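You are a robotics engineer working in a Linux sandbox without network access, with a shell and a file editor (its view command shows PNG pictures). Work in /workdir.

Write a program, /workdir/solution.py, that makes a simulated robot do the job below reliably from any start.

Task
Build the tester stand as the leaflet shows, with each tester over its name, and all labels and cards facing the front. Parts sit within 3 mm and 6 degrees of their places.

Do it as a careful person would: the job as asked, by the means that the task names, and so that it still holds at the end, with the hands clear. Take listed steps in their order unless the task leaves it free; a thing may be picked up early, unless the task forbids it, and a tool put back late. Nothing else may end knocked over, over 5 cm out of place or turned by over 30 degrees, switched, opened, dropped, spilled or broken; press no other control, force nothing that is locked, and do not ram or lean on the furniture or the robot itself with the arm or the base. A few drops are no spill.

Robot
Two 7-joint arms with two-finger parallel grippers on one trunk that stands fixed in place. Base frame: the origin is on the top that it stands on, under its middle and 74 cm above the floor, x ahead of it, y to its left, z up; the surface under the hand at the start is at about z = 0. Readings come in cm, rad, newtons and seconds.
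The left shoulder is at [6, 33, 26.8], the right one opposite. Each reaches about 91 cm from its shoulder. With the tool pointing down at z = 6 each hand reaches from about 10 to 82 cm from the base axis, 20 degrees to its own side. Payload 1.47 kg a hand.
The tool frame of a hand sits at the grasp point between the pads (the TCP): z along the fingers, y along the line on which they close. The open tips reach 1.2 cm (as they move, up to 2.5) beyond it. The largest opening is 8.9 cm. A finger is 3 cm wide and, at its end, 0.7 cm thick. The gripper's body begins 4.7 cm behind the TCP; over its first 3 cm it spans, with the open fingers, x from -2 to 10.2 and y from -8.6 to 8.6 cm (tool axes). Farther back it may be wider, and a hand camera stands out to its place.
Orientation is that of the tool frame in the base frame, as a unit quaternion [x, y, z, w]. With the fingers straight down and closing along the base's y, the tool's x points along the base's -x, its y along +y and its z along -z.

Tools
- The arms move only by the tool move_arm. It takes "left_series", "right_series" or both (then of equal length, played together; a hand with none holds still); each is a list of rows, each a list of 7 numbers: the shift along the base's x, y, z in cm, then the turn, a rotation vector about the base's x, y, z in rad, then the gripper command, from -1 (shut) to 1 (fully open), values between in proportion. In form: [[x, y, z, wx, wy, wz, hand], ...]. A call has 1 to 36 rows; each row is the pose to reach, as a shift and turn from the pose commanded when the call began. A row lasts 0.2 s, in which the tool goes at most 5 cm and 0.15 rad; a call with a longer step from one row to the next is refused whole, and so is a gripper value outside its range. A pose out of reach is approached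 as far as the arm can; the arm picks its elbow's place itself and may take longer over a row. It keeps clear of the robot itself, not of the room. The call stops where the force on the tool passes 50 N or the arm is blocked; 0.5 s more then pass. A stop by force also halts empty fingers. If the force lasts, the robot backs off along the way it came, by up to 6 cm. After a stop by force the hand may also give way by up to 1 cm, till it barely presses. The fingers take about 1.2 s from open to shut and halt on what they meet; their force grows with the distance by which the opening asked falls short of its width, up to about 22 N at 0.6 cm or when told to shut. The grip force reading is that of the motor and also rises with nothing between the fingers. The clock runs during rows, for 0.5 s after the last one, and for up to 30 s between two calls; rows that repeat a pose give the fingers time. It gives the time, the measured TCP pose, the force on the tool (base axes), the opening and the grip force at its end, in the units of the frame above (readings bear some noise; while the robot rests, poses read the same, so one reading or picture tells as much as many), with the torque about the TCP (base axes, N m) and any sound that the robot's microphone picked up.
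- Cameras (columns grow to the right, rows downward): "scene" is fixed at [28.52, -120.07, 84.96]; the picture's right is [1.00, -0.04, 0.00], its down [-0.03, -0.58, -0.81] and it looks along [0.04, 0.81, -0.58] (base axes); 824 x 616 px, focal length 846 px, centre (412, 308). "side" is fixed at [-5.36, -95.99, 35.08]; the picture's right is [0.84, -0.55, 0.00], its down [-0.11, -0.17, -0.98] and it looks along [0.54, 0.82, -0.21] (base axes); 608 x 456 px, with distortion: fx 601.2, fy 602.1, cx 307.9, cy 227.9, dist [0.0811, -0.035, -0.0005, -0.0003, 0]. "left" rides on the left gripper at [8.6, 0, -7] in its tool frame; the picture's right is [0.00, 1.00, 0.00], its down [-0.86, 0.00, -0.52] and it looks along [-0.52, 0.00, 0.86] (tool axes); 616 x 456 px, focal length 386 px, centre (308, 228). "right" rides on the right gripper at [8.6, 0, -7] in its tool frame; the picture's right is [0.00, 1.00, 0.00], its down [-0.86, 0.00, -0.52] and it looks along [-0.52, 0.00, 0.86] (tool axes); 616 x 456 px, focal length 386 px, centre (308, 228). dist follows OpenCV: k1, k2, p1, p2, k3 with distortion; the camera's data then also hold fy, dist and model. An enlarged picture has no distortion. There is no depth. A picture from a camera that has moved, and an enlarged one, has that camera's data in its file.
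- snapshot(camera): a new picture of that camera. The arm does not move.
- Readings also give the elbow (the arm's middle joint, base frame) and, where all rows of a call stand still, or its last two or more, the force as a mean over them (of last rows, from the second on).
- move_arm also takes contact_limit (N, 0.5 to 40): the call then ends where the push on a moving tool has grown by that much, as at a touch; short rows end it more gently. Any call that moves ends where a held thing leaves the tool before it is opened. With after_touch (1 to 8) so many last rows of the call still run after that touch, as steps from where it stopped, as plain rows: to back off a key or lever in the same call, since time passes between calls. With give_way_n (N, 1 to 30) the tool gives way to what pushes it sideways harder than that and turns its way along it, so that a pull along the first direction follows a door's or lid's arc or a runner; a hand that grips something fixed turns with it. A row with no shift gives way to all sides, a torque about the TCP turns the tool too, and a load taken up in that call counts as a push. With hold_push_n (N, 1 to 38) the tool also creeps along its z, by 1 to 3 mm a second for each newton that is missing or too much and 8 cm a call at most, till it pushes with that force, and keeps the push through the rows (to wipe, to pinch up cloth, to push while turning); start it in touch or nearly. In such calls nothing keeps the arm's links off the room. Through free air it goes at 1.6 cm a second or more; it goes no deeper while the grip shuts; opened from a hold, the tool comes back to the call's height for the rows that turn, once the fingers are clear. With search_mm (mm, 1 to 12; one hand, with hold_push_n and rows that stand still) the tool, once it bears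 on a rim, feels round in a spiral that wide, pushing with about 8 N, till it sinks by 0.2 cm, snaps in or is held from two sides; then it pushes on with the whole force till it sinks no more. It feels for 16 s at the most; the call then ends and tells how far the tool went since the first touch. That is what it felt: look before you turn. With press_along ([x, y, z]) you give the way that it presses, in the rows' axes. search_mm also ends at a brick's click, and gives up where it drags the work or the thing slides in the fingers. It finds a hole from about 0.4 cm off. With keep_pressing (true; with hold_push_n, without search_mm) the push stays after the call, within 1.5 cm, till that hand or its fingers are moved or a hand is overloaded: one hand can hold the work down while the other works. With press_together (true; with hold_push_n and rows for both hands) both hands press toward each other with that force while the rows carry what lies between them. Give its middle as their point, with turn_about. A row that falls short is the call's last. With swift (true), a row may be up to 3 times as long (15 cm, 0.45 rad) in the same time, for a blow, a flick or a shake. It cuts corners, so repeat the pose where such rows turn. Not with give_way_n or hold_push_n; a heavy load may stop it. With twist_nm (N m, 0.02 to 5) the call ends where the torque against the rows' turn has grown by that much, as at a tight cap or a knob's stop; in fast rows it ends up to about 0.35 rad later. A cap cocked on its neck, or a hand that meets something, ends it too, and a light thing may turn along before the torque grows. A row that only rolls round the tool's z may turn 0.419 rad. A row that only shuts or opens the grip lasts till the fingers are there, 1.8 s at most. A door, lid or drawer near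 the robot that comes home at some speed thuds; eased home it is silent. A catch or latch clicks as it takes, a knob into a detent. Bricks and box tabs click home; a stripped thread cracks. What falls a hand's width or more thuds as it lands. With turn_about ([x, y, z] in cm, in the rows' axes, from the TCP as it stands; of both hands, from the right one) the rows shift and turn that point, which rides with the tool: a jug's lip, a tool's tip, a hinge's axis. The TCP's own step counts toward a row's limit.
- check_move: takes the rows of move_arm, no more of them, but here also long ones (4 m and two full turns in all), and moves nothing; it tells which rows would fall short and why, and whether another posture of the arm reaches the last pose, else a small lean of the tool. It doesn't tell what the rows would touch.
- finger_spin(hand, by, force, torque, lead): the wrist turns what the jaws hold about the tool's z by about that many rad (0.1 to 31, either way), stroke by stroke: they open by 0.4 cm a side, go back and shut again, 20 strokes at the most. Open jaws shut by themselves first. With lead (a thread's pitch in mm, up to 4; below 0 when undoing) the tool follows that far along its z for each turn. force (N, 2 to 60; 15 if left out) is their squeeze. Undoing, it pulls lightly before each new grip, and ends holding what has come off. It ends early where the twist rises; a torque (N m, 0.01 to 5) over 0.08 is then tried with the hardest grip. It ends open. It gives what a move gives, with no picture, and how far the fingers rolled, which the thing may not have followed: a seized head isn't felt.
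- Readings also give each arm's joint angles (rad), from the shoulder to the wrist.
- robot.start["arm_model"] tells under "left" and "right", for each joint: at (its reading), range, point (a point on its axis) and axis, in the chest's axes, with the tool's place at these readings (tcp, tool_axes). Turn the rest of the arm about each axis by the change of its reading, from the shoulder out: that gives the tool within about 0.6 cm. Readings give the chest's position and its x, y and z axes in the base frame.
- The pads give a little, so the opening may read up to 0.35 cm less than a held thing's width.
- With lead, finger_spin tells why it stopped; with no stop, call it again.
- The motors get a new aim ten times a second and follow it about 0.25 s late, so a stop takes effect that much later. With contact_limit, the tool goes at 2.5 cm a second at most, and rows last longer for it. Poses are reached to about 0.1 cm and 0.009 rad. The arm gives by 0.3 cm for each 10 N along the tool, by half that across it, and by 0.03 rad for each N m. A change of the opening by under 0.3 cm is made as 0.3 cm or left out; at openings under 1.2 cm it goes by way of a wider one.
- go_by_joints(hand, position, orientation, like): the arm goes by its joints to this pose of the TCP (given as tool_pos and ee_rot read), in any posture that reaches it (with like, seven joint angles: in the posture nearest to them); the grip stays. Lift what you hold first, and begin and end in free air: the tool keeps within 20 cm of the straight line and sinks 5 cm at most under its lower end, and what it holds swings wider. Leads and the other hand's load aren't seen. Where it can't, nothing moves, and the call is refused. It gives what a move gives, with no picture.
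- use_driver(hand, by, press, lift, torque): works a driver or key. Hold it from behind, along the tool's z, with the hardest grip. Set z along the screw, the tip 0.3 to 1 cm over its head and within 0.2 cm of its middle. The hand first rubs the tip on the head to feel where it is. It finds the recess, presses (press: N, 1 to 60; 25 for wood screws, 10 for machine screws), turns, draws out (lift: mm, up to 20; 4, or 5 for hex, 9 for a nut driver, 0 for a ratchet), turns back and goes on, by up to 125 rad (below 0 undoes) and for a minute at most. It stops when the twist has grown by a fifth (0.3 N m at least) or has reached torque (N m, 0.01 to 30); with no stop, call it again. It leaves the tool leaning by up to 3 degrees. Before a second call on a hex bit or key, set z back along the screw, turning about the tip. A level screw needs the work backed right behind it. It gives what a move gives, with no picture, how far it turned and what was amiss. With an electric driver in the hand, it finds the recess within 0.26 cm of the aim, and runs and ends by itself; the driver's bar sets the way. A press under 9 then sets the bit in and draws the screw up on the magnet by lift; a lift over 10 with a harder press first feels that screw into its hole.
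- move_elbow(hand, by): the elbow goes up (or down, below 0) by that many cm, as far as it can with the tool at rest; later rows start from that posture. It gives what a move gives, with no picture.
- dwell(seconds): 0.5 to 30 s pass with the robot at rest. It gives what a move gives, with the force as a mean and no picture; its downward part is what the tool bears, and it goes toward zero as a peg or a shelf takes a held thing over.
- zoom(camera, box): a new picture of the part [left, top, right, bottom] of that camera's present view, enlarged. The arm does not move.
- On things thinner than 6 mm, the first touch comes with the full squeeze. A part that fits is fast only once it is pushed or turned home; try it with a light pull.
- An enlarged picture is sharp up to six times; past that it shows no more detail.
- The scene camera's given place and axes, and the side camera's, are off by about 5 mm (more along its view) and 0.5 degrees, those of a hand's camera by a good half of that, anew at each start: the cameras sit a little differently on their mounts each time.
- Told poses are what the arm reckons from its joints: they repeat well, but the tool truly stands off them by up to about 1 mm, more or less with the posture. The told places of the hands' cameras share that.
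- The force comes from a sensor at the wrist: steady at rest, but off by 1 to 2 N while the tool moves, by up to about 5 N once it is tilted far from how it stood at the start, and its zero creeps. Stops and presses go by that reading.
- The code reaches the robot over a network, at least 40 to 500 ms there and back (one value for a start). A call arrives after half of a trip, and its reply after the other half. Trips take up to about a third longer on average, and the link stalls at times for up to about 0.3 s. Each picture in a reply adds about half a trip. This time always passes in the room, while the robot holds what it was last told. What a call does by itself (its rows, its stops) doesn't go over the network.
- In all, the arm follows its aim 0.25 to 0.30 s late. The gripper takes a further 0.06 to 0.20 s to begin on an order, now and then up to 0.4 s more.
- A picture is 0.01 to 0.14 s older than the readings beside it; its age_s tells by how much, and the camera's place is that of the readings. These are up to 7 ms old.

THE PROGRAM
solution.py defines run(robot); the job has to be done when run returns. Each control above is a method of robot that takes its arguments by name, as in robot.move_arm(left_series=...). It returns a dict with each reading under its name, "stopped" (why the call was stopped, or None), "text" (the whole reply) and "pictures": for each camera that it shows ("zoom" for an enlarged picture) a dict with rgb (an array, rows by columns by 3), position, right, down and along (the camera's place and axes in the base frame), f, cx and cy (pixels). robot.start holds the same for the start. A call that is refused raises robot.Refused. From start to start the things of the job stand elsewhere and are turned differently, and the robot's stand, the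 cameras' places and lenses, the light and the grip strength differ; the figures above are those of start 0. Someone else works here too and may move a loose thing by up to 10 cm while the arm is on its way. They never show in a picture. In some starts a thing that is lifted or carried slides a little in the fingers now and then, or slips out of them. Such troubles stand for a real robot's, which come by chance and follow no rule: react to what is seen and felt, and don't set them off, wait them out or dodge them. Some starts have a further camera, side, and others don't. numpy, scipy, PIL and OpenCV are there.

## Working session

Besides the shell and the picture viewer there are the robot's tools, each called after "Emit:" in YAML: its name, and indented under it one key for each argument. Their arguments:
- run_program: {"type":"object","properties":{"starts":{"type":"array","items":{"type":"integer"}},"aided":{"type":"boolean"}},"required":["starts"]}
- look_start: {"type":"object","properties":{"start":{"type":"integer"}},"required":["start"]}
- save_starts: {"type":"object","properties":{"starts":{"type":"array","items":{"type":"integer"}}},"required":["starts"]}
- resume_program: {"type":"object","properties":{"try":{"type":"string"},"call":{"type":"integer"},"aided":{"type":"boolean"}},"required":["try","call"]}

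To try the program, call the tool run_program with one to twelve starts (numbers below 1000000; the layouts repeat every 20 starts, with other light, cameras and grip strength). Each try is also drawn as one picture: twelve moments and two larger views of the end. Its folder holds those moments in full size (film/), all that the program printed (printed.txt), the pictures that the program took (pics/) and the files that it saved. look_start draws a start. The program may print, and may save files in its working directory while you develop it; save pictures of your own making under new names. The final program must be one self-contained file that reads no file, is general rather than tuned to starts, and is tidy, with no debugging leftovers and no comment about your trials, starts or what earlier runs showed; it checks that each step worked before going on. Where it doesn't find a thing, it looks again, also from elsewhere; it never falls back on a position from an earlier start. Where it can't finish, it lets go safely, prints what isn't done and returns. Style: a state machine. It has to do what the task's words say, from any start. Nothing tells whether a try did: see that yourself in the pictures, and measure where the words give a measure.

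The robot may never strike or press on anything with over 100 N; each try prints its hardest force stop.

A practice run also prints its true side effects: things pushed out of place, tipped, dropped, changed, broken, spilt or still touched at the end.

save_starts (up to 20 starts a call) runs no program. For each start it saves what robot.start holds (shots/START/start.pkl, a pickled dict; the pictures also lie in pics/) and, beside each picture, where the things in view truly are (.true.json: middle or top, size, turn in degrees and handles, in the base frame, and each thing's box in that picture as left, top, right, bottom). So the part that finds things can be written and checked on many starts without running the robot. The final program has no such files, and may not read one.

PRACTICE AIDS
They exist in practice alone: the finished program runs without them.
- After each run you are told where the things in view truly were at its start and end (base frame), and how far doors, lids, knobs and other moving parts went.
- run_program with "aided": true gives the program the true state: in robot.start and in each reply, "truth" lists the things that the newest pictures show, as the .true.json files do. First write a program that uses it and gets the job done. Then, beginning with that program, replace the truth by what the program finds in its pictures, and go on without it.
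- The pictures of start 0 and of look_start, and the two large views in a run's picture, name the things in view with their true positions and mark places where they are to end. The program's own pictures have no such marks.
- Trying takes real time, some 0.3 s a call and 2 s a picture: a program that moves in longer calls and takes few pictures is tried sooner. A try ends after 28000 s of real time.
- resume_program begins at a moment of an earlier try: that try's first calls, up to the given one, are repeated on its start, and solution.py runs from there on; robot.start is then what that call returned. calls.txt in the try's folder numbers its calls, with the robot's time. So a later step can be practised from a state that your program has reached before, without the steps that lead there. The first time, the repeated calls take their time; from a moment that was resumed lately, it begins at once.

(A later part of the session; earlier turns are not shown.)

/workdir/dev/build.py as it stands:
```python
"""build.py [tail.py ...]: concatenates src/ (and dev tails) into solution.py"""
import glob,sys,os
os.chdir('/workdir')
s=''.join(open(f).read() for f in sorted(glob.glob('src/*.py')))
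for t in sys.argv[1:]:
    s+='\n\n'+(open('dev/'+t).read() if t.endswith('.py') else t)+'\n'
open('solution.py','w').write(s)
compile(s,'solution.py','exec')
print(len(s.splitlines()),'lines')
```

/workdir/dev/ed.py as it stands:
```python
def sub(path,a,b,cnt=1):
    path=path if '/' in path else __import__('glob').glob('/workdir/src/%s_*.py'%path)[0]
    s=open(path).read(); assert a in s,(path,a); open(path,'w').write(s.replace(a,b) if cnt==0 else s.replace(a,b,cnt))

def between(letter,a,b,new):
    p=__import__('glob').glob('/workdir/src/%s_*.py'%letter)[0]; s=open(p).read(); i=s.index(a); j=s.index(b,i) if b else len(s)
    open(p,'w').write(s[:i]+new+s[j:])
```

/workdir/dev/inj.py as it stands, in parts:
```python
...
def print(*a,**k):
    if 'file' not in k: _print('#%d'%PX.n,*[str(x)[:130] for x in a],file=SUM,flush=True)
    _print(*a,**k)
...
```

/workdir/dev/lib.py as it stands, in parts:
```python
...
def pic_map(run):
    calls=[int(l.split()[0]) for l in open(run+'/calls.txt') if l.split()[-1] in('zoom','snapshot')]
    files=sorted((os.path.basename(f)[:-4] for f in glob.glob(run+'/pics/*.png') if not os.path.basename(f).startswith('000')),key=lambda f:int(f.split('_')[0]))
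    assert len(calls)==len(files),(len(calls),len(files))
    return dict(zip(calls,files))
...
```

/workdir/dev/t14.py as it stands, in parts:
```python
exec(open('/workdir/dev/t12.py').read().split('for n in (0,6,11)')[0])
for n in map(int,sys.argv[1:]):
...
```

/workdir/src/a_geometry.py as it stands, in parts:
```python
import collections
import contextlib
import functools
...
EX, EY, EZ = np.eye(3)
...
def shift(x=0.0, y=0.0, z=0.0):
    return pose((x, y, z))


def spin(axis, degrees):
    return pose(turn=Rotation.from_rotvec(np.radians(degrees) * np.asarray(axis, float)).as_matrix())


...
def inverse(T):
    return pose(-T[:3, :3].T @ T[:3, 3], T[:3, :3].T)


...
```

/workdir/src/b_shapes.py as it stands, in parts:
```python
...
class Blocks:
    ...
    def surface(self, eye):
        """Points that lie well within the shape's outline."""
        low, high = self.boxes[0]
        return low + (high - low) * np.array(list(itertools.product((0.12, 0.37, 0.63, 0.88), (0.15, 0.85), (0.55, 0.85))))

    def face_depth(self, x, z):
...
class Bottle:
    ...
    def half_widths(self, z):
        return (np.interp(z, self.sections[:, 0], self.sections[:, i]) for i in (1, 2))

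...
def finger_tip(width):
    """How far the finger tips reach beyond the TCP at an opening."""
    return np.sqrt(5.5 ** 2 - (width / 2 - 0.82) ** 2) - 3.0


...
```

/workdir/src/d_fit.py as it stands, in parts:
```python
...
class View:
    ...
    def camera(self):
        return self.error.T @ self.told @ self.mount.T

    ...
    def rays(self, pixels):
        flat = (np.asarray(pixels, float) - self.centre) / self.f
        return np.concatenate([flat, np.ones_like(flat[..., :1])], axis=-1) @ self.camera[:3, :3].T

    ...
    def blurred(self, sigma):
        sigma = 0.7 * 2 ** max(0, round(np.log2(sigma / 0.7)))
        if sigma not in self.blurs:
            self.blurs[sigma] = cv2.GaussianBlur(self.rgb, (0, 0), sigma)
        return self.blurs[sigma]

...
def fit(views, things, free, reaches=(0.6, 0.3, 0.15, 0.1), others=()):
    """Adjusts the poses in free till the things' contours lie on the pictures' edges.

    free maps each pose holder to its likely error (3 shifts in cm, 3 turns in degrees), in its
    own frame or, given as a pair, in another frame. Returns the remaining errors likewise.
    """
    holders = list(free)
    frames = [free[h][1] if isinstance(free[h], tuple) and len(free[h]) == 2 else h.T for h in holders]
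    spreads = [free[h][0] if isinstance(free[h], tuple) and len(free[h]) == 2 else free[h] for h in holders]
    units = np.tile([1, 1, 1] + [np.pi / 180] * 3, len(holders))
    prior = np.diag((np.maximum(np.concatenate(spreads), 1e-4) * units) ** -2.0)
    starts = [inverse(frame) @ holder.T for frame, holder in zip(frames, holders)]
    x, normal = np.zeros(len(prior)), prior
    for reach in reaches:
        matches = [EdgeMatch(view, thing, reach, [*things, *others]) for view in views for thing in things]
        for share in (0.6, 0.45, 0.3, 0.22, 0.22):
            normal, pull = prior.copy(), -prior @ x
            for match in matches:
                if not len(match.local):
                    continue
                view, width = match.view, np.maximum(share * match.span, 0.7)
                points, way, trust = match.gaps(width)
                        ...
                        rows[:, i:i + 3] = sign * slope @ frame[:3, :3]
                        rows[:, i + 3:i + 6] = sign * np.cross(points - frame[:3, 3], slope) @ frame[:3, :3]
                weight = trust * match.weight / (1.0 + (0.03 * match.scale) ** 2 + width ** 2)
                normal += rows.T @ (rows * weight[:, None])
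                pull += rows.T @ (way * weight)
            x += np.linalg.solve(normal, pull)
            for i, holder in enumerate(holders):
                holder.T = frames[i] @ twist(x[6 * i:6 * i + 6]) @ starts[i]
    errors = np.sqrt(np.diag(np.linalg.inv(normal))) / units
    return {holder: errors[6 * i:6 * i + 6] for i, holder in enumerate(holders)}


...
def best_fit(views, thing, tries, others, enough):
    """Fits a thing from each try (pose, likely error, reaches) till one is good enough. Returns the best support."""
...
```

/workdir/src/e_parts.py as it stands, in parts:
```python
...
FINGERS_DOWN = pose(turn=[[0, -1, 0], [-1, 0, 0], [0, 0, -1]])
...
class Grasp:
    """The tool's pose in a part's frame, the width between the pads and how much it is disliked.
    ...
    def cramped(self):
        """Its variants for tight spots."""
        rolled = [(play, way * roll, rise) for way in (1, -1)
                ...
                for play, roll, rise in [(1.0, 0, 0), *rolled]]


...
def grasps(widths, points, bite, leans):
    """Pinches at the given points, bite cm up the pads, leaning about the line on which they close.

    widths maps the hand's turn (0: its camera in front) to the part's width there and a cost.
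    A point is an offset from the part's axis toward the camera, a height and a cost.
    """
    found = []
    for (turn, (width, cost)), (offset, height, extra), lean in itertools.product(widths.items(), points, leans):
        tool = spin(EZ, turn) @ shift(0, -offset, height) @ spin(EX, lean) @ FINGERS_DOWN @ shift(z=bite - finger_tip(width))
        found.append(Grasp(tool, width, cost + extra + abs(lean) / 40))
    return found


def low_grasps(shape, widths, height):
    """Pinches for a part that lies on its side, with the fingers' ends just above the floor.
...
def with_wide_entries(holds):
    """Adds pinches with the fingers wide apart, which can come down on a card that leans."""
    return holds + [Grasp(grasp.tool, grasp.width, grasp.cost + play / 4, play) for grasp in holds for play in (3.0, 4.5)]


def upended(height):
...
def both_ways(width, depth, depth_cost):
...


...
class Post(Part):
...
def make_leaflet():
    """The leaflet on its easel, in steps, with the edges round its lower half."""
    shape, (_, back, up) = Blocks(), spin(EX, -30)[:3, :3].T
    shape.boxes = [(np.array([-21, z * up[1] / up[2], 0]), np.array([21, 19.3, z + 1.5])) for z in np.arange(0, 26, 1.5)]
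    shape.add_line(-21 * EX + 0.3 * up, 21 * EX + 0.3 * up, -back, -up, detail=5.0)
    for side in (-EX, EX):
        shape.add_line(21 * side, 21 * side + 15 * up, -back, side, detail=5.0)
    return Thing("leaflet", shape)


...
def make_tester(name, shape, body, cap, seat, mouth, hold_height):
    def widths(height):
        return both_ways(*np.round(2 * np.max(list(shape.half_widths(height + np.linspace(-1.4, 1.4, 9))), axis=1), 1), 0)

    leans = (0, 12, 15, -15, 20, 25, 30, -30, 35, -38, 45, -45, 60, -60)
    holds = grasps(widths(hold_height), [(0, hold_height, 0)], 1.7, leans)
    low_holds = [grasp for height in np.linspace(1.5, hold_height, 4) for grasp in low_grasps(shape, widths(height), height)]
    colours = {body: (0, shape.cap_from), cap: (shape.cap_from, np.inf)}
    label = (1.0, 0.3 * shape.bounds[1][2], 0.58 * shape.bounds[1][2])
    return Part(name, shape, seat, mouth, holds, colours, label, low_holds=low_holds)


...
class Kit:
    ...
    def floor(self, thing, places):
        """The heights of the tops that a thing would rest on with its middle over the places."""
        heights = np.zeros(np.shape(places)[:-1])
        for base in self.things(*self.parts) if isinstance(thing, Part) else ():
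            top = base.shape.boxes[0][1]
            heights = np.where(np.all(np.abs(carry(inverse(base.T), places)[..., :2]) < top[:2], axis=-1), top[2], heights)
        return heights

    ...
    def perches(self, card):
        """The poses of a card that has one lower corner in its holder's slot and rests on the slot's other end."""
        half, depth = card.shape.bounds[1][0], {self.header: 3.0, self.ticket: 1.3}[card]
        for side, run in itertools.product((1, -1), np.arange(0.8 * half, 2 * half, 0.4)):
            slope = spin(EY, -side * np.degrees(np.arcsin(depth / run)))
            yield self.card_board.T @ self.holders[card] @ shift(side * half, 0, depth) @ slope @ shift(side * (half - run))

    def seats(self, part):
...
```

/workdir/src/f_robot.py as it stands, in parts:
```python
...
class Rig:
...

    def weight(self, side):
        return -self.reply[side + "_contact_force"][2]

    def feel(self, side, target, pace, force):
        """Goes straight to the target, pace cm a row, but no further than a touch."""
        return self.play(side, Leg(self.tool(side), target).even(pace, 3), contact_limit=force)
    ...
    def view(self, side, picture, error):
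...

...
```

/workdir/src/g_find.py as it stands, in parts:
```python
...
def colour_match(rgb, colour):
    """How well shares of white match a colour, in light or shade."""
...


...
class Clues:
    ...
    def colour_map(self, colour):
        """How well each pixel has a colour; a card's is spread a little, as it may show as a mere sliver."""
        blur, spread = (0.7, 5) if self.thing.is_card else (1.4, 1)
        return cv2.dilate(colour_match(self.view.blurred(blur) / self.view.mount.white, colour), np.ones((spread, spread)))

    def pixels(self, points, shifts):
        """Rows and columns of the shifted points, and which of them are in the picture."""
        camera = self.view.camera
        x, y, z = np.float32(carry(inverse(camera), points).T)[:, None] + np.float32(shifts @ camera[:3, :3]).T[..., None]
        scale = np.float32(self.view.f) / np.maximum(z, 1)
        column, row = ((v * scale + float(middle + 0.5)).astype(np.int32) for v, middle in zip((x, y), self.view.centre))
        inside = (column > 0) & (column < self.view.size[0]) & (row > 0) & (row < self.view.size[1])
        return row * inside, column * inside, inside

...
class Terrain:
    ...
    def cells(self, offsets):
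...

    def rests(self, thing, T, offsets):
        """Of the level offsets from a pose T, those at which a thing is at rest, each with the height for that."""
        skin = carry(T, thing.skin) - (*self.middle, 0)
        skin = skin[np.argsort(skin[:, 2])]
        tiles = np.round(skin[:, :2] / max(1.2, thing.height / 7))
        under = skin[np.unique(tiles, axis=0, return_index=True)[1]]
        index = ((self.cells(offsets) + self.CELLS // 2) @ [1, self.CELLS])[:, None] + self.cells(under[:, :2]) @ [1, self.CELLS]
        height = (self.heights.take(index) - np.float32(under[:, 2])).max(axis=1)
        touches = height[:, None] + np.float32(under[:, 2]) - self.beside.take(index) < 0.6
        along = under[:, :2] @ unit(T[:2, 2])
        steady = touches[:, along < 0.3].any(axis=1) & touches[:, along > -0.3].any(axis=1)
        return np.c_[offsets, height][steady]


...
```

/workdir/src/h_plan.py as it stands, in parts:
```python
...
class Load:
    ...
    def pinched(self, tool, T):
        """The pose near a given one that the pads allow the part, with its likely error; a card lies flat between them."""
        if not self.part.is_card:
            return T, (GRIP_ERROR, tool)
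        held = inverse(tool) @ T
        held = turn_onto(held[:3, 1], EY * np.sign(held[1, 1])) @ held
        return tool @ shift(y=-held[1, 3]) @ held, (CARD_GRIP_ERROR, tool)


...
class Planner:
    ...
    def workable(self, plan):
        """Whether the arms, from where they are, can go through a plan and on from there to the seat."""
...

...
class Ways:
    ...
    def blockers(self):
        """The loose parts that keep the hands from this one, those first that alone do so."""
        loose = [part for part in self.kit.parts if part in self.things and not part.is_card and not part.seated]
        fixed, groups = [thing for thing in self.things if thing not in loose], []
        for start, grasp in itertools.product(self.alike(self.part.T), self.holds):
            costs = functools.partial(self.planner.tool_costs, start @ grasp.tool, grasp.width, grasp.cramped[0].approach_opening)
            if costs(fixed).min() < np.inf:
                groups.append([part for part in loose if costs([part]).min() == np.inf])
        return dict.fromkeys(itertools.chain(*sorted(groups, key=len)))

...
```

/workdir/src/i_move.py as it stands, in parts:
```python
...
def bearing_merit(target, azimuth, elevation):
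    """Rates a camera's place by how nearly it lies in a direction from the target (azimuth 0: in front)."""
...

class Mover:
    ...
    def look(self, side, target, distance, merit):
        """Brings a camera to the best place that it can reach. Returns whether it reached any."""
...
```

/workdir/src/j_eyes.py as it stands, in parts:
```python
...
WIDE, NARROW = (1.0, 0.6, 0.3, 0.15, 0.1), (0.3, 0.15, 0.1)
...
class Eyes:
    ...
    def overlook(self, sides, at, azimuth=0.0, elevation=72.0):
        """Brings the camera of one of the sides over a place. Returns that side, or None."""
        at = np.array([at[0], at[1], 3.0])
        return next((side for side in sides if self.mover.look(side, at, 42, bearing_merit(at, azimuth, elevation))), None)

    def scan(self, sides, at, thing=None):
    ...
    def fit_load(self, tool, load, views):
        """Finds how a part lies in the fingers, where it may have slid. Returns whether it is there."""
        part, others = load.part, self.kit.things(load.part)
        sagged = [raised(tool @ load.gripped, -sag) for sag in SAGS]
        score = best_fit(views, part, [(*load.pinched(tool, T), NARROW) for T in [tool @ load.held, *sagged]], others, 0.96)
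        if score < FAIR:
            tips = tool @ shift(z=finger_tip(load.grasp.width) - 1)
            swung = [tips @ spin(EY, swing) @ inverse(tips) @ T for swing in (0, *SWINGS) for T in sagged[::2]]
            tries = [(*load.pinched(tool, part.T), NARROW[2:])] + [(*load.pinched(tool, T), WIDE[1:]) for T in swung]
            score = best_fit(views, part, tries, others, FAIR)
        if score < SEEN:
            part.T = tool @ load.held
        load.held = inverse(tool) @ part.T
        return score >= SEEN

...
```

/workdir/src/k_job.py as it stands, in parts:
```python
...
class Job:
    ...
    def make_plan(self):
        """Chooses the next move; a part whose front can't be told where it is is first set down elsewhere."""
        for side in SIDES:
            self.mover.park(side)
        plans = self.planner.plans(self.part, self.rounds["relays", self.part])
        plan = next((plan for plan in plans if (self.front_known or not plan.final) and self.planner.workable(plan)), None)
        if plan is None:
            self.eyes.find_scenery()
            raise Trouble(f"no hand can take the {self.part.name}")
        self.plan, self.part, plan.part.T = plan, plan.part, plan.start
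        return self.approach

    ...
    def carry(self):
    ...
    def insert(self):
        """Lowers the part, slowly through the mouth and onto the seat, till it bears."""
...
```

```bash
cd /workdir; python3 - <<'E'
import sys; sys.path.insert(0,'/workdir/dev')
from ed import *
sub('a','import collections\n','''"""Builds the tester stand: posts, header card, plinth, the three testers and the price ticket, in that order.

The hands' cameras find each thing by fitting the edges of its shape to their pictures. For every part a planner
picks a hand and a grasp that are clear of the rest. The part is measured against its seat while it hangs over it,
lowered till it bears and then looked at again. The class Job holds the state machine.
"""
import collections
''')
sub('b','''        return low + (high - low) * np.array(list(itertools.product((0.12, 0.37, 0.63, 0.88), (0.15, 0.85), (0.55, 0.85))))
''','''        shares = itertools.product((0.12, 0.37, 0.63, 0.88), (0.15, 0.85), (0.55, 0.85))
        return low + (high - low) * np.array(list(shares))
''')
sub('e','''        tool = spin(EZ, turn) @ shift(0, -offset, height) @ spin(EX, lean) @ FINGERS_DOWN @ shift(z=bite - finger_tip(width))
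        found.append(Grasp(tool, width, cost + extra + abs(lean) / 40))
''','''        pinch = spin(EZ, turn) @ shift(0, -offset, height) @ spin(EX, lean) @ FINGERS_DOWN
        found.append(Grasp(pinch @ shift(z=bite - finger_tip(width)), width, cost + extra + abs(lean) / 40))
''')
sub('e','''    return holds + [Grasp(grasp.tool, grasp.width, grasp.cost + play / 4, play) for grasp in holds for play in (3.0, 4.5)]
''','''    return holds + [Grasp(grasp.tool, grasp.width, grasp.cost + play / 4, play)
                    for grasp in holds for play in (3.0, 4.5)]
''')
sub('e','''    shape.boxes = [(np.array([-21, z * up[1] / up[2], 0]), np.array([21, 19.3, z + 1.5])) for z in np.arange(0, 26, 1.5)]
''','''    shape.boxes = [(np.array([-21, z * up[1] / up[2], 0]), np.array([21, 19.3, z + 1.5]))
                   for z in np.arange(0, 26, 1.5)]
''')
sub('e','''        return both_ways(*np.round(2 * np.max(list(shape.half_widths(height + np.linspace(-1.4, 1.4, 9))), axis=1), 1), 0)
''','''        halves = list(shape.half_widths(height + np.linspace(-1.4, 1.4, 9)))
        return both_ways(*np.round(2 * np.max(halves, axis=1), 1), 0)
''')
sub('e','''    low_holds = [grasp for height in np.linspace(1.5, hold_height, 4) for grasp in low_grasps(shape, widths(height), height)]
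''','''    low_holds = [grasp for height in np.linspace(1.5, hold_height, 4)
                 for grasp in low_grasps(shape, widths(height), height)]
''')
sub('e','''            heights = np.where(np.all(np.abs(carry(inverse(base.T), places)[..., :2]) < top[:2], axis=-1), top[2], heights)
''','''            over = np.all(np.abs(carry(inverse(base.T), places)[..., :2]) < top[:2], axis=-1)
            heights = np.where(over, top[2], heights)
''')
sub('e','''            yield self.card_board.T @ self.holders[card] @ shift(side * half, 0, depth) @ slope @ shift(side * (half - run))
''','''            in_holder = shift(side * half, 0, depth) @ slope @ shift(side * (half - run))
            yield self.card_board.T @ self.holders[card] @ in_holder
''')
sub('g','''        return cv2.dilate(colour_match(self.view.blurred(blur) / self.view.mount.white, colour), np.ones((spread, spread)))
''','''        match = colour_match(self.view.blurred(blur) / self.view.mount.white, colour)
        return cv2.dilate(match, np.ones((spread, spread)))
''')
sub('g','''        camera = self.view.camera
        x, y, z = np.float32(carry(inverse(camera), points).T)[:, None] + np.float32(shifts @ camera[:3, :3]).T[..., None]
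        scale = np.float32(self.view.f) / np.maximum(z, 1)
        column, row = ((v * scale + float(middle + 0.5)).astype(np.int32) for v, middle in zip((x, y), self.view.centre))
        inside = (column > 0) & (column < self.view.size[0]) & (row > 0) & (row < self.view.size[1])
''','''        view, camera = self.view, self.view.camera
        local, moves = np.float32(carry(inverse(camera), points).T), np.float32(shifts @ camera[:3, :3]).T
        x, y, z = local[:, None] + moves[..., None]
        scale = np.float32(view.f) / np.maximum(z, 1)
        column, row = ((v * scale + float(middle + 0.5)).astype(np.int32) for v, middle in zip((x, y), view.centre))
        inside = (column > 0) & (column < view.size[0]) & (row > 0) & (row < view.size[1])
''')
sub('g','''        index = ((self.cells(offsets) + self.CELLS // 2) @ [1, self.CELLS])[:, None] + self.cells(under[:, :2]) @ [1, self.CELLS]
''','''        strides = [1, self.CELLS]
        index = ((self.cells(offsets) + self.CELLS // 2) @ strides)[:, None] + self.cells(under[:, :2]) @ strides
''')
sub('h','''        """The pose near a given one that the pads allow the part, with its likely error; a card lies flat between them."""
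''','''        """The pose near a given one that the pads allow the part, with its likely error; a card lies flat on them."""
''')
sub('h','''            costs = functools.partial(self.planner.tool_costs, start @ grasp.tool, grasp.width, grasp.cramped[0].approach_opening)
''','''            opening = grasp.cramped[0].approach_opening
            costs = functools.partial(self.planner.tool_costs, start @ grasp.tool, grasp.width, opening)
''')
sub('j','''        return next((side for side in sides if self.mover.look(side, at, 42, bearing_merit(at, azimuth, elevation))), None)
''','''        merit = bearing_merit(at, azimuth, elevation)
        return next((side for side in sides if self.mover.look(side, at, 42, merit)), None)
''')
sub('j','''        score = best_fit(views, part, [(*load.pinched(tool, T), NARROW) for T in [tool @ load.held, *sagged]], others, 0.96)
''','''        tries = [(*load.pinched(tool, T), NARROW) for T in [tool @ load.held, *sagged]]
        score = best_fit(views, part, tries, others, 0.96)
''')
sub('k','''        plan = next((plan for plan in plans if (self.front_known or not plan.final) and self.planner.workable(plan)), None)
''','''        plan = next(filter(self.planner.workable, (plan for plan in plans if self.front_known or not plan.final)), None)
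''')
sub('f','''    def weight(self, side):
        return -self.reply[side + "_contact_force"][2]
''','''    def weight(self, side):
        """The downward force on a tool, as a mean."""
        self.reply = self.robot.dwell(seconds=0.5)
        return -self.reply[side + "_contact_force"][2]
''')
sub('d','''    own frame or, given as a pair, in another frame. Returns the remaining errors likewise.
''','''    own frame or, given as a pair, in another frame.
''')
sub('d','''    x, normal = np.zeros(len(prior)), prior
''','''    x = np.zeros(len(prior))
''')
sub('d','''    errors = np.sqrt(np.diag(np.linalg.inv(normal))) / units
    return {holder: errors[6 * i:6 * i + 6] for i, holder in enumerate(holders)}
''','')
sub('d','''    frames = [free[h][1] if isinstance(free[h], tuple) and len(free[h]) == 2 else h.T for h in holders]
    spreads = [free[h][0] if isinstance(free[h], tuple) and len(free[h]) == 2 else free[h] for h in holders]
''','''    spreads, frames = zip(*(error if isinstance(error, tuple) else (error, holder.T) for holder, error in free.items()))
''')
E
grep -n "= fit(\|fit(" src/*.py | grep -v "^src/d_" | cut -c1-150; grep -n "\.rays(" src/*.py dev/dbg.py dev/inj.py | head; awk 'length>120{print FILENAME": "FNR": "length}' src/*.py; python3 -m pyflakes --version; python3 -m vulture --version; sed -i 's/        if name==.lift.: log.*$//' dev/dbg.py
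```

```text
src/j_eyes.py:42:        fit(views, [thing], free, reaches, self.kit.things(thing))
src/j_eyes.py:196:            fit(views, [stand], {stand: [1.0, 1.0, 0.03, 0.02, 0.02, 3.0], mount: MOUNT_ERROR, **errors}, reaches)
src/j_eyes.py:258:        score = best_fit(views, part, tries, others, 0.96)
src/j_eyes.py:263:            score = best_fit(views, part, tries, others, FAIR)
src/j_eyes.py:285:        fit(views, [stand], free, WIDE, kit.things(stand))
src/j_eyes.py:293:        fit(views, [stand, part, *mates], free, NARROW[1:], kit.things())
src/j_eyes.py:304:        fit(views, [stand], free, NARROW, kit.things(stand))
src/j_eyes.py:313:        snug = best_fit(views, part, [(seat @ spin(EX, lean), play, NARROW) for lean in leans], others, SURE)
src/j_eyes.py:316:            loose = best_fit(views, part, [(seat, RESTING, WIDE)], others, SURE)
python3.13: No module named pyflakes
python3.13: No module named vulture
```

```bash
cd /workdir; python3 - <<'E'
import sys; sys.path.insert(0,'/workdir/dev')
from ed import *
between('d','    def rays(self','    def within','')
E
cat > dev/unused.py <<'E'
import ast,re,glob,collections
s=''.join(open(f).read() for f in sorted(glob.glob('/workdir/src/*.py')))
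t=ast.parse(s); words=collections.Counter(re.findall(r'\w+',s))
names=set()
for n in ast.walk(t):
    if isinstance(n,(ast.FunctionDef,ast.ClassDef)): names.add(n.name)
    if isinstance(n,ast.Name) and isinstance(n.ctx,ast.Store): names.add(n.id)
    if isinstance(n,ast.Attribute) and isinstance(n.ctx,ast.Store): names.add(n.attr)
    if isinstance(n,ast.arg): names.add(n.arg)
print('once:',[n for n in names if words[n]<2])
for f in ast.walk(t):
    if isinstance(f,ast.FunctionDef):
        st={n.id for n in ast.walk(f) if isinstance(n,ast.Name) and isinstance(n.ctx,ast.Store)}|{a.arg for a in f.args.args}
        ld={n.id for n in ast.walk(f) if isinstance(n,ast.Name) and isinstance(n.ctx,ast.Load)}
        u=st-ld-{'_','self'}
        if u: print(f.name,u)
st={n.attr for n in ast.walk(t) if isinstance(n,ast.Attribute) and isinstance(n.ctx,ast.Store)}
ld={n.attr for n in ast.walk(t) if isinstance(n,ast.Attribute) and isinstance(n.ctx,ast.Load)}
print('attrs',st-ld)
E
python3 dev/unused.py; ls runs/041_start134/pics | tail -22 | tr '\n' ' '
```

```text
once: []
surface {'eye'}
face_depth {'z'}
contour {'focal'}
paint {'T'}
attrs set()
710_zoom.json 710_zoom.png 711_zoom.json 711_zoom.png 718_zoom.json 718_zoom.png 719_zoom.json 719_zoom.png 720_zoom.json 720_zoom.png 721_zoom.json 721_zoom.png 722_zoom.json 722_zoom.png 723_zoom.json 723_zoom.png 724_zoom.json 724_zoom.png 725_zoom.json 725_zoom.png 726_zoom.json 726_zoom.png 
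```

```bash
cd /workdir; cat > dev/endv.py <<'E'
"""endv.py RUN...: the last review's wide pictures"""
import sys,glob,os,cv2,numpy as np
tiles=[]
for r in sys.argv[1:]:
    d=glob.glob('/workdir/runs/*'+r)[0]
    fs=sorted(glob.glob(d+'/pics/*.png'),key=lambda f:int(os.path.basename(f).split('_')[0]))
    im=cv2.imread(fs[-9])[::-1,::-1].copy(); im=cv2.resize(im,(616,456))
    cv2.putText(im,r,(5,20),0,.6,(0,0,255),2); tiles.append(im)
while len(tiles)%3: tiles.append(tiles[0]*0)
cv2.imwrite('/workdir/v/end.png',np.vstack([np.hstack(tiles[i:i+3]) for i in range(0,len(tiles),3)]))
E
python3 dev/endv.py 041_start134 041_start135 041_start136 041_start137 041_start138 041_start139
```

```text
(no output)
```

View /workdir/v/end.png

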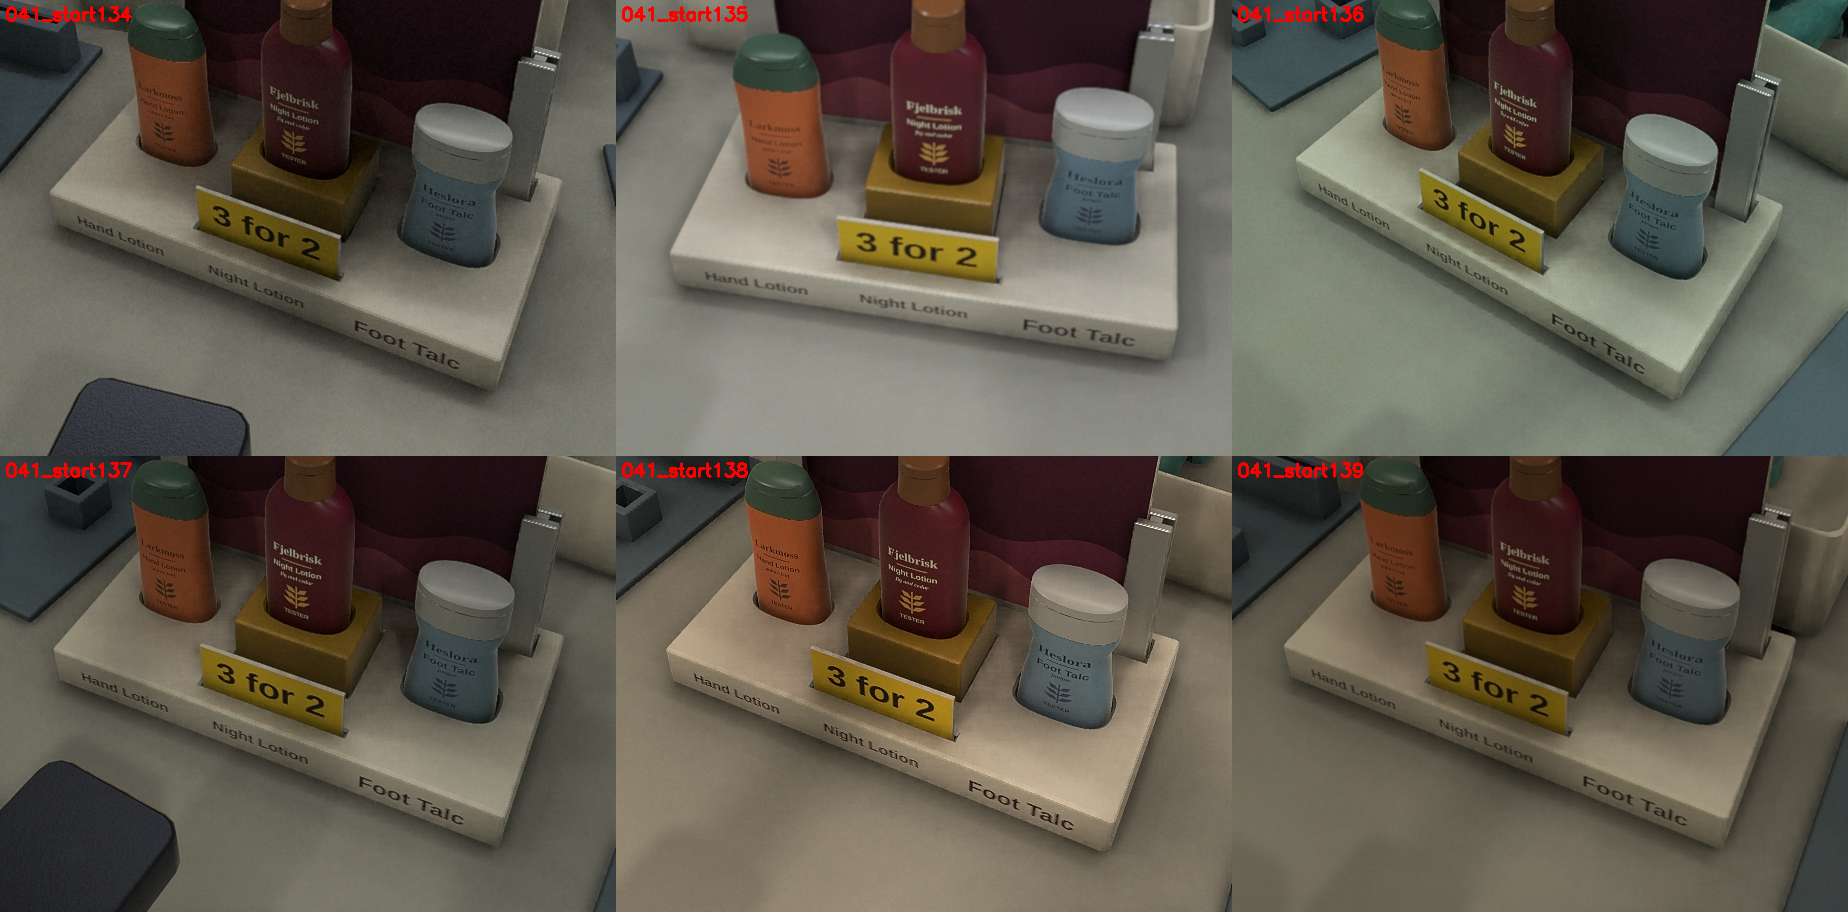

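```bash
cd /workdir; python3 dev/build.py dbg.py
```

```text
2689 lines
```

Emit:
run_program:
  starts: [140,141,142,143,144,145,146,147,148,149,150,151]

```text
start 140: the program ran to its end; ended at 1327 s after 739 calls; force stops 0; side effects: none; picture: runs/042_start140/film.png
truly, at the start (base frame, cm): tester stand middle [27.4, -1.4, 1.2], turned -88.0 degrees; plinth middle [25.0, -17.7, 2.2], turned -179.0 degrees; night lotion tester middle [36.3, -28.3, 5.9], turned -90.0 degrees; hand lotion tester middle [26.7, -28.3, 5.4], turned -90.0 degrees; foot talc tester middle [36.3, -19.0, 4.8], turned -90.0 degrees; grooved post middle [31.0, 35.4, 5.8], turned -93.0 degrees; grooved post middle [30.3, 22.4, 5.8], turned -93.0 degrees; header card middle [37.4, 28.5, 9.3], turned -93.0 degrees; price ticket middle [25.4, 29.2, 2.7], turned -93.0 degrees; card board middle [31.2, 28.9, 1.9], turned -93.0 degrees; tester board middle [31.5, -23.5, 0.3], turned -90.0 degrees; baby t-shirt middle [54.1, 2.9, 3.8], its own corners (two of the hem, then the upper outer ends) [[49.3, -0.6, 0.6], [52.6, 0.8, 0.6], [62.3, -2.1, 1.1], [50.5, 12.2, 0.5]], the middle of its top edge [62.2, 7.4, 1.1], 24% lying open; linen basket middle [53.5, 4.0, 3.5], turned -90.0 degrees; tester stand leaflet middle [60.8, -36.0, 13.3], turned -92.0 degrees
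truly, at the end (base frame, cm): tester stand middle [27.4, -1.4, 1.2], turned -88.0 degrees; plinth middle [27.3, -1.4, 3.2], turned -88.0 degrees; night lotion tester middle [27.3, -1.4, 8.6], turned -85.0 degrees; hand lotion tester middle [27.0, 5.8, 5.7], turned -87.0 degrees; foot talc tester middle [27.5, -8.6, 5.1], turned -88.0 degrees; grooved post middle [31.2, 8.0, 5.4], turned -88.0 degrees; grooved post middle [32.0, -10.3, 5.4], turned -87.0 degrees; header card middle [31.6, -1.1, 10.9], turned -88.0 degrees; price ticket middle [23.1, -1.5, 3.1], turned -88.0 degrees; pump head middle [31.0, -72.0, 18.9], turned -90.0 degrees; screw collar middle [31.0, -70.0, 13.5], turned -90.0 degrees; lotion pump middle [31.0, -70.0, 12.0], turned -90.0 degrees; bulk lotion bottle middle [31.0, -70.0, 6.9], turned -90.0 degrees; tester stand leaflet middle [60.8, -36.0, 13.3], turned -92.0 degrees; card board middle [31.2, 28.9, 1.9], turned -93.0 degrees
The tester stand is built.

start 141: the program did not end by itself; ended at 162 s after 83 calls; force stops 0; side effects: none; picture: runs/042_start141/film.png
truly, at the start (base frame, cm): tester stand middle [22.7, -5.2, 1.2], turned -97.0 degrees; plinth middle [18.9, -27.2, 2.2], turned 5.0 degrees; night lotion tester middle [31.3, -33.3, 5.9], turned -90.0 degrees; hand lotion tester middle [22.5, -35.3, 5.4], turned 165.0 degrees; foot talc tester middle [33.3, -26.7, 4.8], turned 39.0 degrees; grooved post middle [25.0, 28.4, 5.8], turned -86.0 degrees; grooved post middle [25.9, 15.4, 5.8], turned -86.0 degrees; header card middle [32.1, 22.3, 9.3], turned -86.0 degrees; price ticket middle [20.1, 21.5, 2.7], turned -86.0 degrees; tester stand leaflet middle [51.7, -41.4, 13.3], turned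 -92.0 degrees; baby t-shirt middle [49.1, -2.0, 3.8], its own corners (two of the hem, then the upper outer ends) [[44.3, -5.6, 0.6], [47.6, -4.2, 0.6], [57.3, -7.1, 1.1], [45.5, 7.2, 0.5]], the middle of its top edge [57.2, 2.5, 1.1], 24% lying open; linen basket middle [48.5, -1.0, 3.5], turned -90.0 degrees; tester board middle [26.5, -28.5, 0.3], turned -90.0 degrees; card board middle [25.9, 21.9, 1.9], turned -86.0 degrees
truly, at the end (base frame, cm): tester stand middle [22.7, -5.2, 1.2], turned -97.0 degrees; plinth middle [18.9, -27.2, 2.2], turned 5.0 degrees; night lotion tester middle [31.3, -33.3, 5.9], turned -90.0 degrees; hand lotion tester middle [22.5, -35.3, 5.4], turned 165.0 degrees; foot talc tester middle [33.3, -26.7, 4.8], turned 39.0 degrees; grooved post middle [25.0, 28.4, 5.8], turned -86.0 degrees; grooved post middle [25.9, 15.4, 5.8], turned -86.0 degrees; header card middle [32.1, 22.3, 9.3], turned -86.0 degrees; price ticket middle [20.1, 21.5, 2.7], turned -86.0 degrees; tester board middle [26.5, -28.5, 0.3], turned -90.0 degrees; tester stand leaflet middle [51.7, -41.4, 13.3], turned -92.0 degrees

start 142: the simulator could not run this start; take another

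start 143: the simulator could not run this start; take another

start 144: the simulator could not run this start; take another

start 145: the program ran to its end; ended at 1814 s after 857 calls; force stops 0; side effects: none; picture: runs/042_start145/film.png
truly, at the start (base frame, cm): tester stand middle [23.4, 13.6, 1.2], turned -89.0 degrees; plinth middle [22.1, -5.2, 2.2], turned -148.0 degrees; night lotion tester middle [31.6, -15.1, 5.9], turned 87.0 degrees; hand lotion tester middle [21.7, -17.5, 5.4], turned -85.0 degrees; foot talc tester middle [30.5, -7.4, 4.8], turned -85.0 degrees; grooved post middle [26.0, 43.0, 5.8], turned -90.0 degrees; grooved post middle [26.0, 30.0, 5.8], turned -90.0 degrees; header card middle [32.7, 36.5, 9.3], turned -90.0 degrees; price ticket middle [20.7, 36.5, 2.7], turned -90.0 degrees; card board middle [26.5, 36.5, 1.9], turned -90.0 degrees; baby t-shirt middle [49.1, 13.0, 3.8], its own corners (two of the hem, then the upper outer ends) [[44.3, 9.4, 0.6], [47.6, 10.8, 0.6], [57.3, 7.9, 1.1], [45.5, 22.2, 0.5]], the middle of its top edge [57.2, 17.5, 1.1], 24% lying open; linen basket middle [48.5, 14.0, 3.5], turned -90.0 degrees; tester stand leaflet middle [54.7, -24.8, 13.3], turned -95.0 degrees; tester board middle [26.1, -12.3, 0.3], turned -85.0 degrees
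truly, at the end (base frame, cm): tester stand middle [23.4, 13.6, 1.2], turned -89.0 degrees; plinth middle [23.2, 13.5, 3.2], turned -89.0 degrees; night lotion tester middle [23.3, 13.6, 8.6], turned -88.0 degrees; hand lotion tester middle [23.1, 20.8, 5.7], turned -89.0 degrees; foot talc tester middle [23.3, 6.3, 5.1], turned -91.0 degrees; grooved post middle [27.5, 22.8, 5.4], turned -87.0 degrees; grooved post middle [27.7, 4.4, 5.4], turned -89.0 degrees; header card middle [27.6, 13.5, 10.9], turned -89.0 degrees; price ticket middle [19.0, 13.5, 3.1], turned -89.0 degrees; pump head middle [26.0, -62.0, 18.9], turned -90.0 degrees; screw collar middle [26.0, -60.0, 13.5], turned -90.0 degrees; lotion pump middle [26.0, -60.0, 12.0], turned -90.0 degrees; bulk lotion bottle middle [26.0, -60.0, 6.9], turned -90.0 degrees; card board middle [26.4, 36.5, 1.9], turned -90.0 degrees; tester stand leaflet middle [54.7, -24.8, 13.3], turned -95.0 degrees
The tester stand is built.

start 146: the program ran to its end; ended at 1550 s after 787 calls; force stops 0; side effects: none; picture: runs/042_start146/film.png
truly, at the start (base frame, cm): tester stand middle [18.9, 0.8, 1.2], turned -97.0 degrees; plinth middle [19.9, -19.4, 2.2], turned -32.0 degrees; night lotion tester middle [26.3, -28.3, 5.9], turned -90.0 degrees; hand lotion tester middle [16.7, -28.3, 5.4], turned -90.0 degrees; foot talc tester middle [26.3, -19.0, 4.8], turned -90.0 degrees; grooved post middle [21.0, 33.0, 5.8], turned -90.0 degrees; grooved post middle [21.0, 20.0, 5.8], turned -90.0 degrees; header card middle [27.7, 26.5, 9.3], turned -90.0 degrees; price ticket middle [15.7, 26.5, 2.7], turned -90.0 degrees; baby t-shirt middle [44.1, 2.9, 3.8], its own corners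 (two of the hem, then the upper outer ends) [[39.3, -0.6, 0.6], [42.6, 0.8, 0.6], [52.3, -2.1, 1.1], [40.5, 12.2, 0.5]], the middle of its top edge [52.2, 7.4, 1.1], 24% lying open; linen basket middle [43.5, 4.0, 3.5], turned -90.0 degrees; card board middle [21.5, 26.5, 1.9], turned -90.0 degrees; tester stand leaflet middle [48.5, -38.2, 13.3], turned -83.0 degrees; tester board middle [21.5, -23.5, 0.3], turned -90.0 degrees
truly, at the end (base frame, cm): tester stand middle [18.9, 0.8, 1.2], turned -97.0 degrees; plinth middle [18.8, 0.9, 3.2], turned 83.0 degrees; night lotion tester middle [18.8, 0.8, 8.6], turned -96.0 degrees; hand lotion tester middle [19.6, 8.0, 5.7], turned -97.0 degrees; foot talc tester middle [18.0, -6.3, 5.1], turned -97.0 degrees; grooved post middle [24.2, 9.5, 5.4], turned 83.0 degrees; grooved post middle [22.0, -8.7, 5.4], turned -97.0 degrees; header card middle [23.2, 0.4, 10.9], turned -97.0 degrees; price ticket middle [14.6, 1.3, 3.1], turned -97.0 degrees; pump head middle [21.0, -72.0, 18.9], turned -90.0 degrees; tester stand leaflet middle [48.5, -38.2, 13.3], turned -83.0 degrees; screw collar middle [21.0, -70.0, 13.5], turned -90.0 degrees; lotion pump middle [21.0, -70.0, 12.0], turned -90.0 degrees; bulk lotion bottle middle [21.0, -70.0, 6.9], turned -90.0 degrees
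The tester stand is built.

start 147: the simulator could not run this start; take another

start 148: the program ran to its end; ended at 1561 s after 754 calls; force stops 0; side effects: none; picture: runs/042_start148/film.png
truly, at the start (base frame, cm): tester stand middle [33.4, 8.2, 1.2], turned -88.0 degrees; plinth middle [26.6, -14.3, 2.2], turned -113.0 degrees; night lotion tester middle [32.4, -26.4, 5.9], turned -43.0 degrees; hand lotion tester middle [26.2, -24.8, 5.4], turned 78.0 degrees; foot talc tester middle [32.4, -14.8, 4.8], turned -90.0 degrees; grooved post middle [30.1, 37.8, 5.8], turned -88.0 degrees; grooved post middle [30.4, 24.8, 5.8], turned -88.0 degrees; header card middle [36.9, 31.4, 9.3], turned -88.0 degrees; price ticket middle [25.0, 31.1, 2.7], turned -88.0 degrees; baby t-shirt middle [54.1, 8.0, 3.8], its own corners (two of the hem, then the upper outer ends) [[49.3, 4.4, 0.6], [52.6, 5.8, 0.6], [62.3, 2.9, 1.1], [50.5, 17.2, 0.5]], the middle of its top edge [62.2, 12.5, 1.1], 24% lying open; linen basket middle [53.5, 9.0, 3.5], turned -90.0 degrees; tester stand leaflet middle [56.8, -33.2, 13.3], turned -84.0 degrees; tester board middle [27.6, -19.2, 0.3], turned -90.0 degrees; card board middle [30.8, 31.3, 1.9], turned -88.0 degrees
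truly, at the end (base frame, cm): tester stand middle [33.4, 8.2, 1.2], turned -88.0 degrees; plinth middle [33.2, 8.2, 3.2], turned -89.0 degrees; night lotion tester middle [33.2, 8.3, 8.6], turned -89.0 degrees; hand lotion tester middle [33.0, 15.4, 5.7], turned -88.0 degrees; foot talc tester middle [33.4, 1.0, 5.1], turned -88.0 degrees; grooved post middle [37.3, 17.5, 5.4], turned 92.0 degrees; grooved post middle [37.8, -0.9, 5.4], turned -88.0 degrees; header card middle [37.6, 8.2, 10.9], turned -88.0 degrees; price ticket middle [29.0, 8.0, 3.1], turned -88.0 degrees; pump head middle [31.0, -67.0, 18.9], turned -90.0 degrees; screw collar middle [31.0, -65.0, 13.5], turned -90.0 degrees; lotion pump middle [31.0, -65.0, 12.0], turned -90.0 degrees; bulk lotion bottle middle [31.0, -65.0, 6.9], turned -90.0 degrees; tester stand leaflet middle [56.8, -33.2, 13.3], turned -84.0 degrees; card board middle [30.7, 31.3, 1.9], turned -88.0 degrees
The tester stand is built.

start 149: the program ran to its end; ended at 1399 s after 743 calls; force stops 0; side effects: none; picture: runs/042_start149/film.png
truly, at the start (base frame, cm): tester stand middle [25.0, 0.3, 1.2], turned -97.0 degrees; plinth middle [22.7, -17.6, 2.2], turned -49.0 degrees; night lotion tester middle [28.6, -28.8, 5.9], turned -91.0 degrees; hand lotion tester middle [19.0, -28.6, 5.4], turned -91.0 degrees; foot talc tester middle [28.8, -19.5, 4.8], turned -91.0 degrees; grooved post middle [26.2, 31.7, 5.8], turned -92.0 degrees; grooved post middle [25.7, 18.7, 5.8], turned -92.0 degrees; header card middle [32.6, 24.9, 9.3], turned -92.0 degrees; price ticket middle [20.7, 25.4, 2.7], turned -92.0 degrees; tester stand leaflet middle [52.3, -37.2, 13.3], turned -77.0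 degrees; baby t-shirt middle [49.1, 3.0, 3.8], its own corners (two of the hem, then the upper outer ends) [[44.3, -0.6, 0.6], [47.6, 0.8, 0.6], [57.3, -2.1, 1.1], [45.5, 12.2, 0.5]], the middle of its top edge [57.2, 7.5, 1.1], 24% lying open; linen basket middle [48.5, 4.0, 3.5], turned -90.0 degrees; card board middle [26.5, 25.1, 1.9], turned -92.0 degrees; tester board middle [23.9, -23.9, 0.3], turned -91.0 degrees
truly, at the end (base frame, cm): tester stand middle [25.0, 0.3, 1.2], turned -97.0 degrees; plinth middle [24.9, 0.2, 3.2], turned -97.0 degrees; night lotion tester middle [25.0, 0.2, 8.6], turned -98.0 degrees; hand lotion tester middle [25.7, 7.5, 5.7], turned -96.0 degrees; foot talc tester middle [24.0, -6.9, 5.1], turned -96.0 degrees; grooved post middle [30.2, 8.9, 5.4], turned -97.0 degrees; grooved post middle [28.2, -9.3, 5.4], turned -97.0 degrees; header card middle [29.2, -0.2, 10.9], turned -96.0 degrees; price ticket middle [20.7, 0.7, 3.1], turned -97.0 degrees; pump head middle [26.0, -72.0, 18.9], turned -90.0 degrees; screw collar middle [26.0, -70.0, 13.5], turned -90.0 degrees; lotion pump middle [26.0, -70.0, 12.0], turned -90.0 degrees; tester stand leaflet middle [52.3, -37.2, 13.3], turned -77.0 degrees; bulk lotion bottle middle [26.0, -70.0, 6.9], turned -90.0 degrees
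The tester stand is built.

start 150: the simulator could not run this start; take another

start 151: the program ran to its end; ended at 1672 s after 742 calls; force stops 0; side effects: none; picture: runs/042_start151/film.png
truly, at the start (base frame, cm): tester stand middle [23.4, -3.6, 1.2], turned -76.0 degrees; plinth middle [23.8, -23.0, 2.2], turned -56.0 degrees; night lotion tester middle [31.0, -31.6, 5.9], turned 45.0 degrees; hand lotion tester middle [23.1, -35.2, 5.4], turned -75.0 degrees; foot talc tester middle [30.0, -23.7, 4.8], turned -75.0 degrees; grooved post middle [26.0, 28.0, 5.8], turned -90.0 degrees; grooved post middle [26.0, 15.0, 5.8], turned -90.0 degrees; header card middle [32.7, 21.5, 9.3], turned -90.0 degrees; price ticket middle [20.7, 21.5, 2.7], turned -90.0 degrees; tester stand leaflet middle [52.5, -40.5, 13.3], turned -86.0 degrees; baby t-shirt middle [49.1, -2.0, 3.8], its own corners (two of the hem, then the upper outer ends) [[44.3, -5.6, 0.6], [47.6, -4.2, 0.6], [57.3, -7.1, 1.1], [45.5, 7.2, 0.5]], the middle of its top edge [57.2, 2.5, 1.1], 24% lying open; linen basket middle [48.5, -1.0, 3.5], turned -90.0 degrees; card board middle [26.5, 21.5, 1.9], turned -90.0 degrees; tester board middle [26.5, -29.3, 0.3], turned -75.0 degrees
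truly, at the end (base frame, cm): tester stand middle [23.4, -3.6, 1.2], turned -76.0 degrees; plinth middle [23.2, -3.7, 3.2], turned -76.0 degrees; night lotion tester middle [23.3, -3.7, 8.6], turned -75.0 degrees; hand lotion tester middle [21.4, 3.4, 5.7], turned -76.0 degrees; foot talc tester middle [24.9, -10.7, 5.1], turned -77.0 degrees; grooved post middle [25.3, 6.3, 5.4], turned -77.0 degrees; grooved post middle [29.6, -11.6, 5.4], turned -77.0 degrees; header card middle [27.4, -2.6, 10.9], turned -77.0 degrees; price ticket middle [19.1, -4.7, 3.1], turned -77.0 degrees; pump head middle [26.0, -77.0, 18.9], turned -90.0 degrees; tester stand leaflet middle [52.5, -40.5, 13.3], turned -86.0 degrees; screw collar middle [26.0, -75.0, 13.5], turned -90.0 degrees; lotion pump middle [26.0, -75.0, 12.0], turned -90.0 degrees; bulk lotion bottle middle [26.0, -75.0, 6.9], turned -90.0 degrees; tester board middle [26.5, -29.3, 0.3], turned -75.0 degrees
The tester stand is built.
```

```bash
cd /workdir; ls -d runs/042*; ls runs/042_start141; cat runs/042_start141/printed.txt | tail; tail -5 runs/042_start141/log.txt | cut -c1-200; tail -3 runs/042_start141/calls.txt | cut -c1-200; for s in 142 143 147; do ls runs/042_start$s 2>&1 | tr '\n' ' '; tail -2 runs/042_start$s/log.txt 2>&1| cut -c1-150; done; grep -h END runs/042*/log.txt runs/041*/log.txt; free -m; df -h /workdir | tail -1; du -sh runs; cat /sys/fs/cgroup/memory.events /sys/fs/cgroup/memory.max /sys/fs/cgroup/memory.peak 2>&1
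```

```text
runs/042_start140
runs/042_start141
runs/042_start142
runs/042_start143
runs/042_start144
runs/042_start145
runs/042_start146
runs/042_start147
runs/042_start148
runs/042_start149
runs/042_start150
runs/042_start151
arm.txt
calls.txt
film
film.png
log.txt
pics
printed.txt
solution.py
    #44 ink price ticket 0.164
    #44 search price ticket -> True [20.18 21.58  0.8 ] y-86.3 t0.2  sup 0.99 cpu 0
      #45 short left hand would fall short: row 1, 2 (row 1: the arm would meet the robot's body; short by 17.7 cm and 0.332 rad; another posture of the arm reaches t
    #51 track stand right -> True [22.67 -5.21  0.  ] y-96.6 t0.1  sup [0.93]
    #65 calibrate stand right -> True [22.62 -5.21  0.  ] y-96.4 t0.0  sup [0.94, 0.98, 0.97, 0.98]
81 158.7 s zoom
82 160.7 s zoom
83 162.1 s zoom
arm.txt log.txt pics printed.txt solution.py     #72 calibrate stand right -> True [33.02  6.62  0.  ] y-95.3 t0.0  sup [0.94, 0.97, 0.95, 0.98]
    #93 search tester board -> True [ 28.98 -18.95   0.02] y-79.5 t0.2  sup 0.80 cpu 46
arm.txt log.txt pics printed.txt solution.py     #86 search night lotion -> True [ 31.7  -26.78   0.58] y90.6 t0.0  sup 0.97 cpu 38
    #86 search foot talc -> True [ 33.7  -15.73   0.6 ] y144.5 t0.1  sup 0.92 cpu 3
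arm.txt log.txt pics printed.txt solution.py     #84 search tester board -> True [ 24.84 -22.54   0.05] y-98.2 t0.1  sup 0.86 cpu 45
    #84 search plinth -> True [ 17.56 -17.73   0.6 ] y2.0 t0.0  sup 0.98 cpu 1
END cpu 210 rss 476 MB
END cpu 236 rss 488 MB
END cpu 206 rss 398 MB
END cpu 230 rss 501 MB
END cpu 204 rss 454 MB
END cpu 202 rss 473 MB
END cpu 102 rss 493 MB
END cpu 425 rss 579 MB
END cpu 128 rss 483 MB
END cpu 119 rss 457 MB
END cpu 129 rss 472 MB
END cpu 106 rss 538 MB
               total        used        free      shared  buff/cache   available
Mem:            3984         415        3301          13         527        3569
Swap:              0           0           0
/dev/vda        252G   11G   71G  14% /
9.1G	runs
cat: /sys/fs/cgroup/memory.events: No such file or directory
cat: /sys/fs/cgroup/memory.max: No such file or directory
cat: /sys/fs/cgroup/memory.peak: No such file or directory
```

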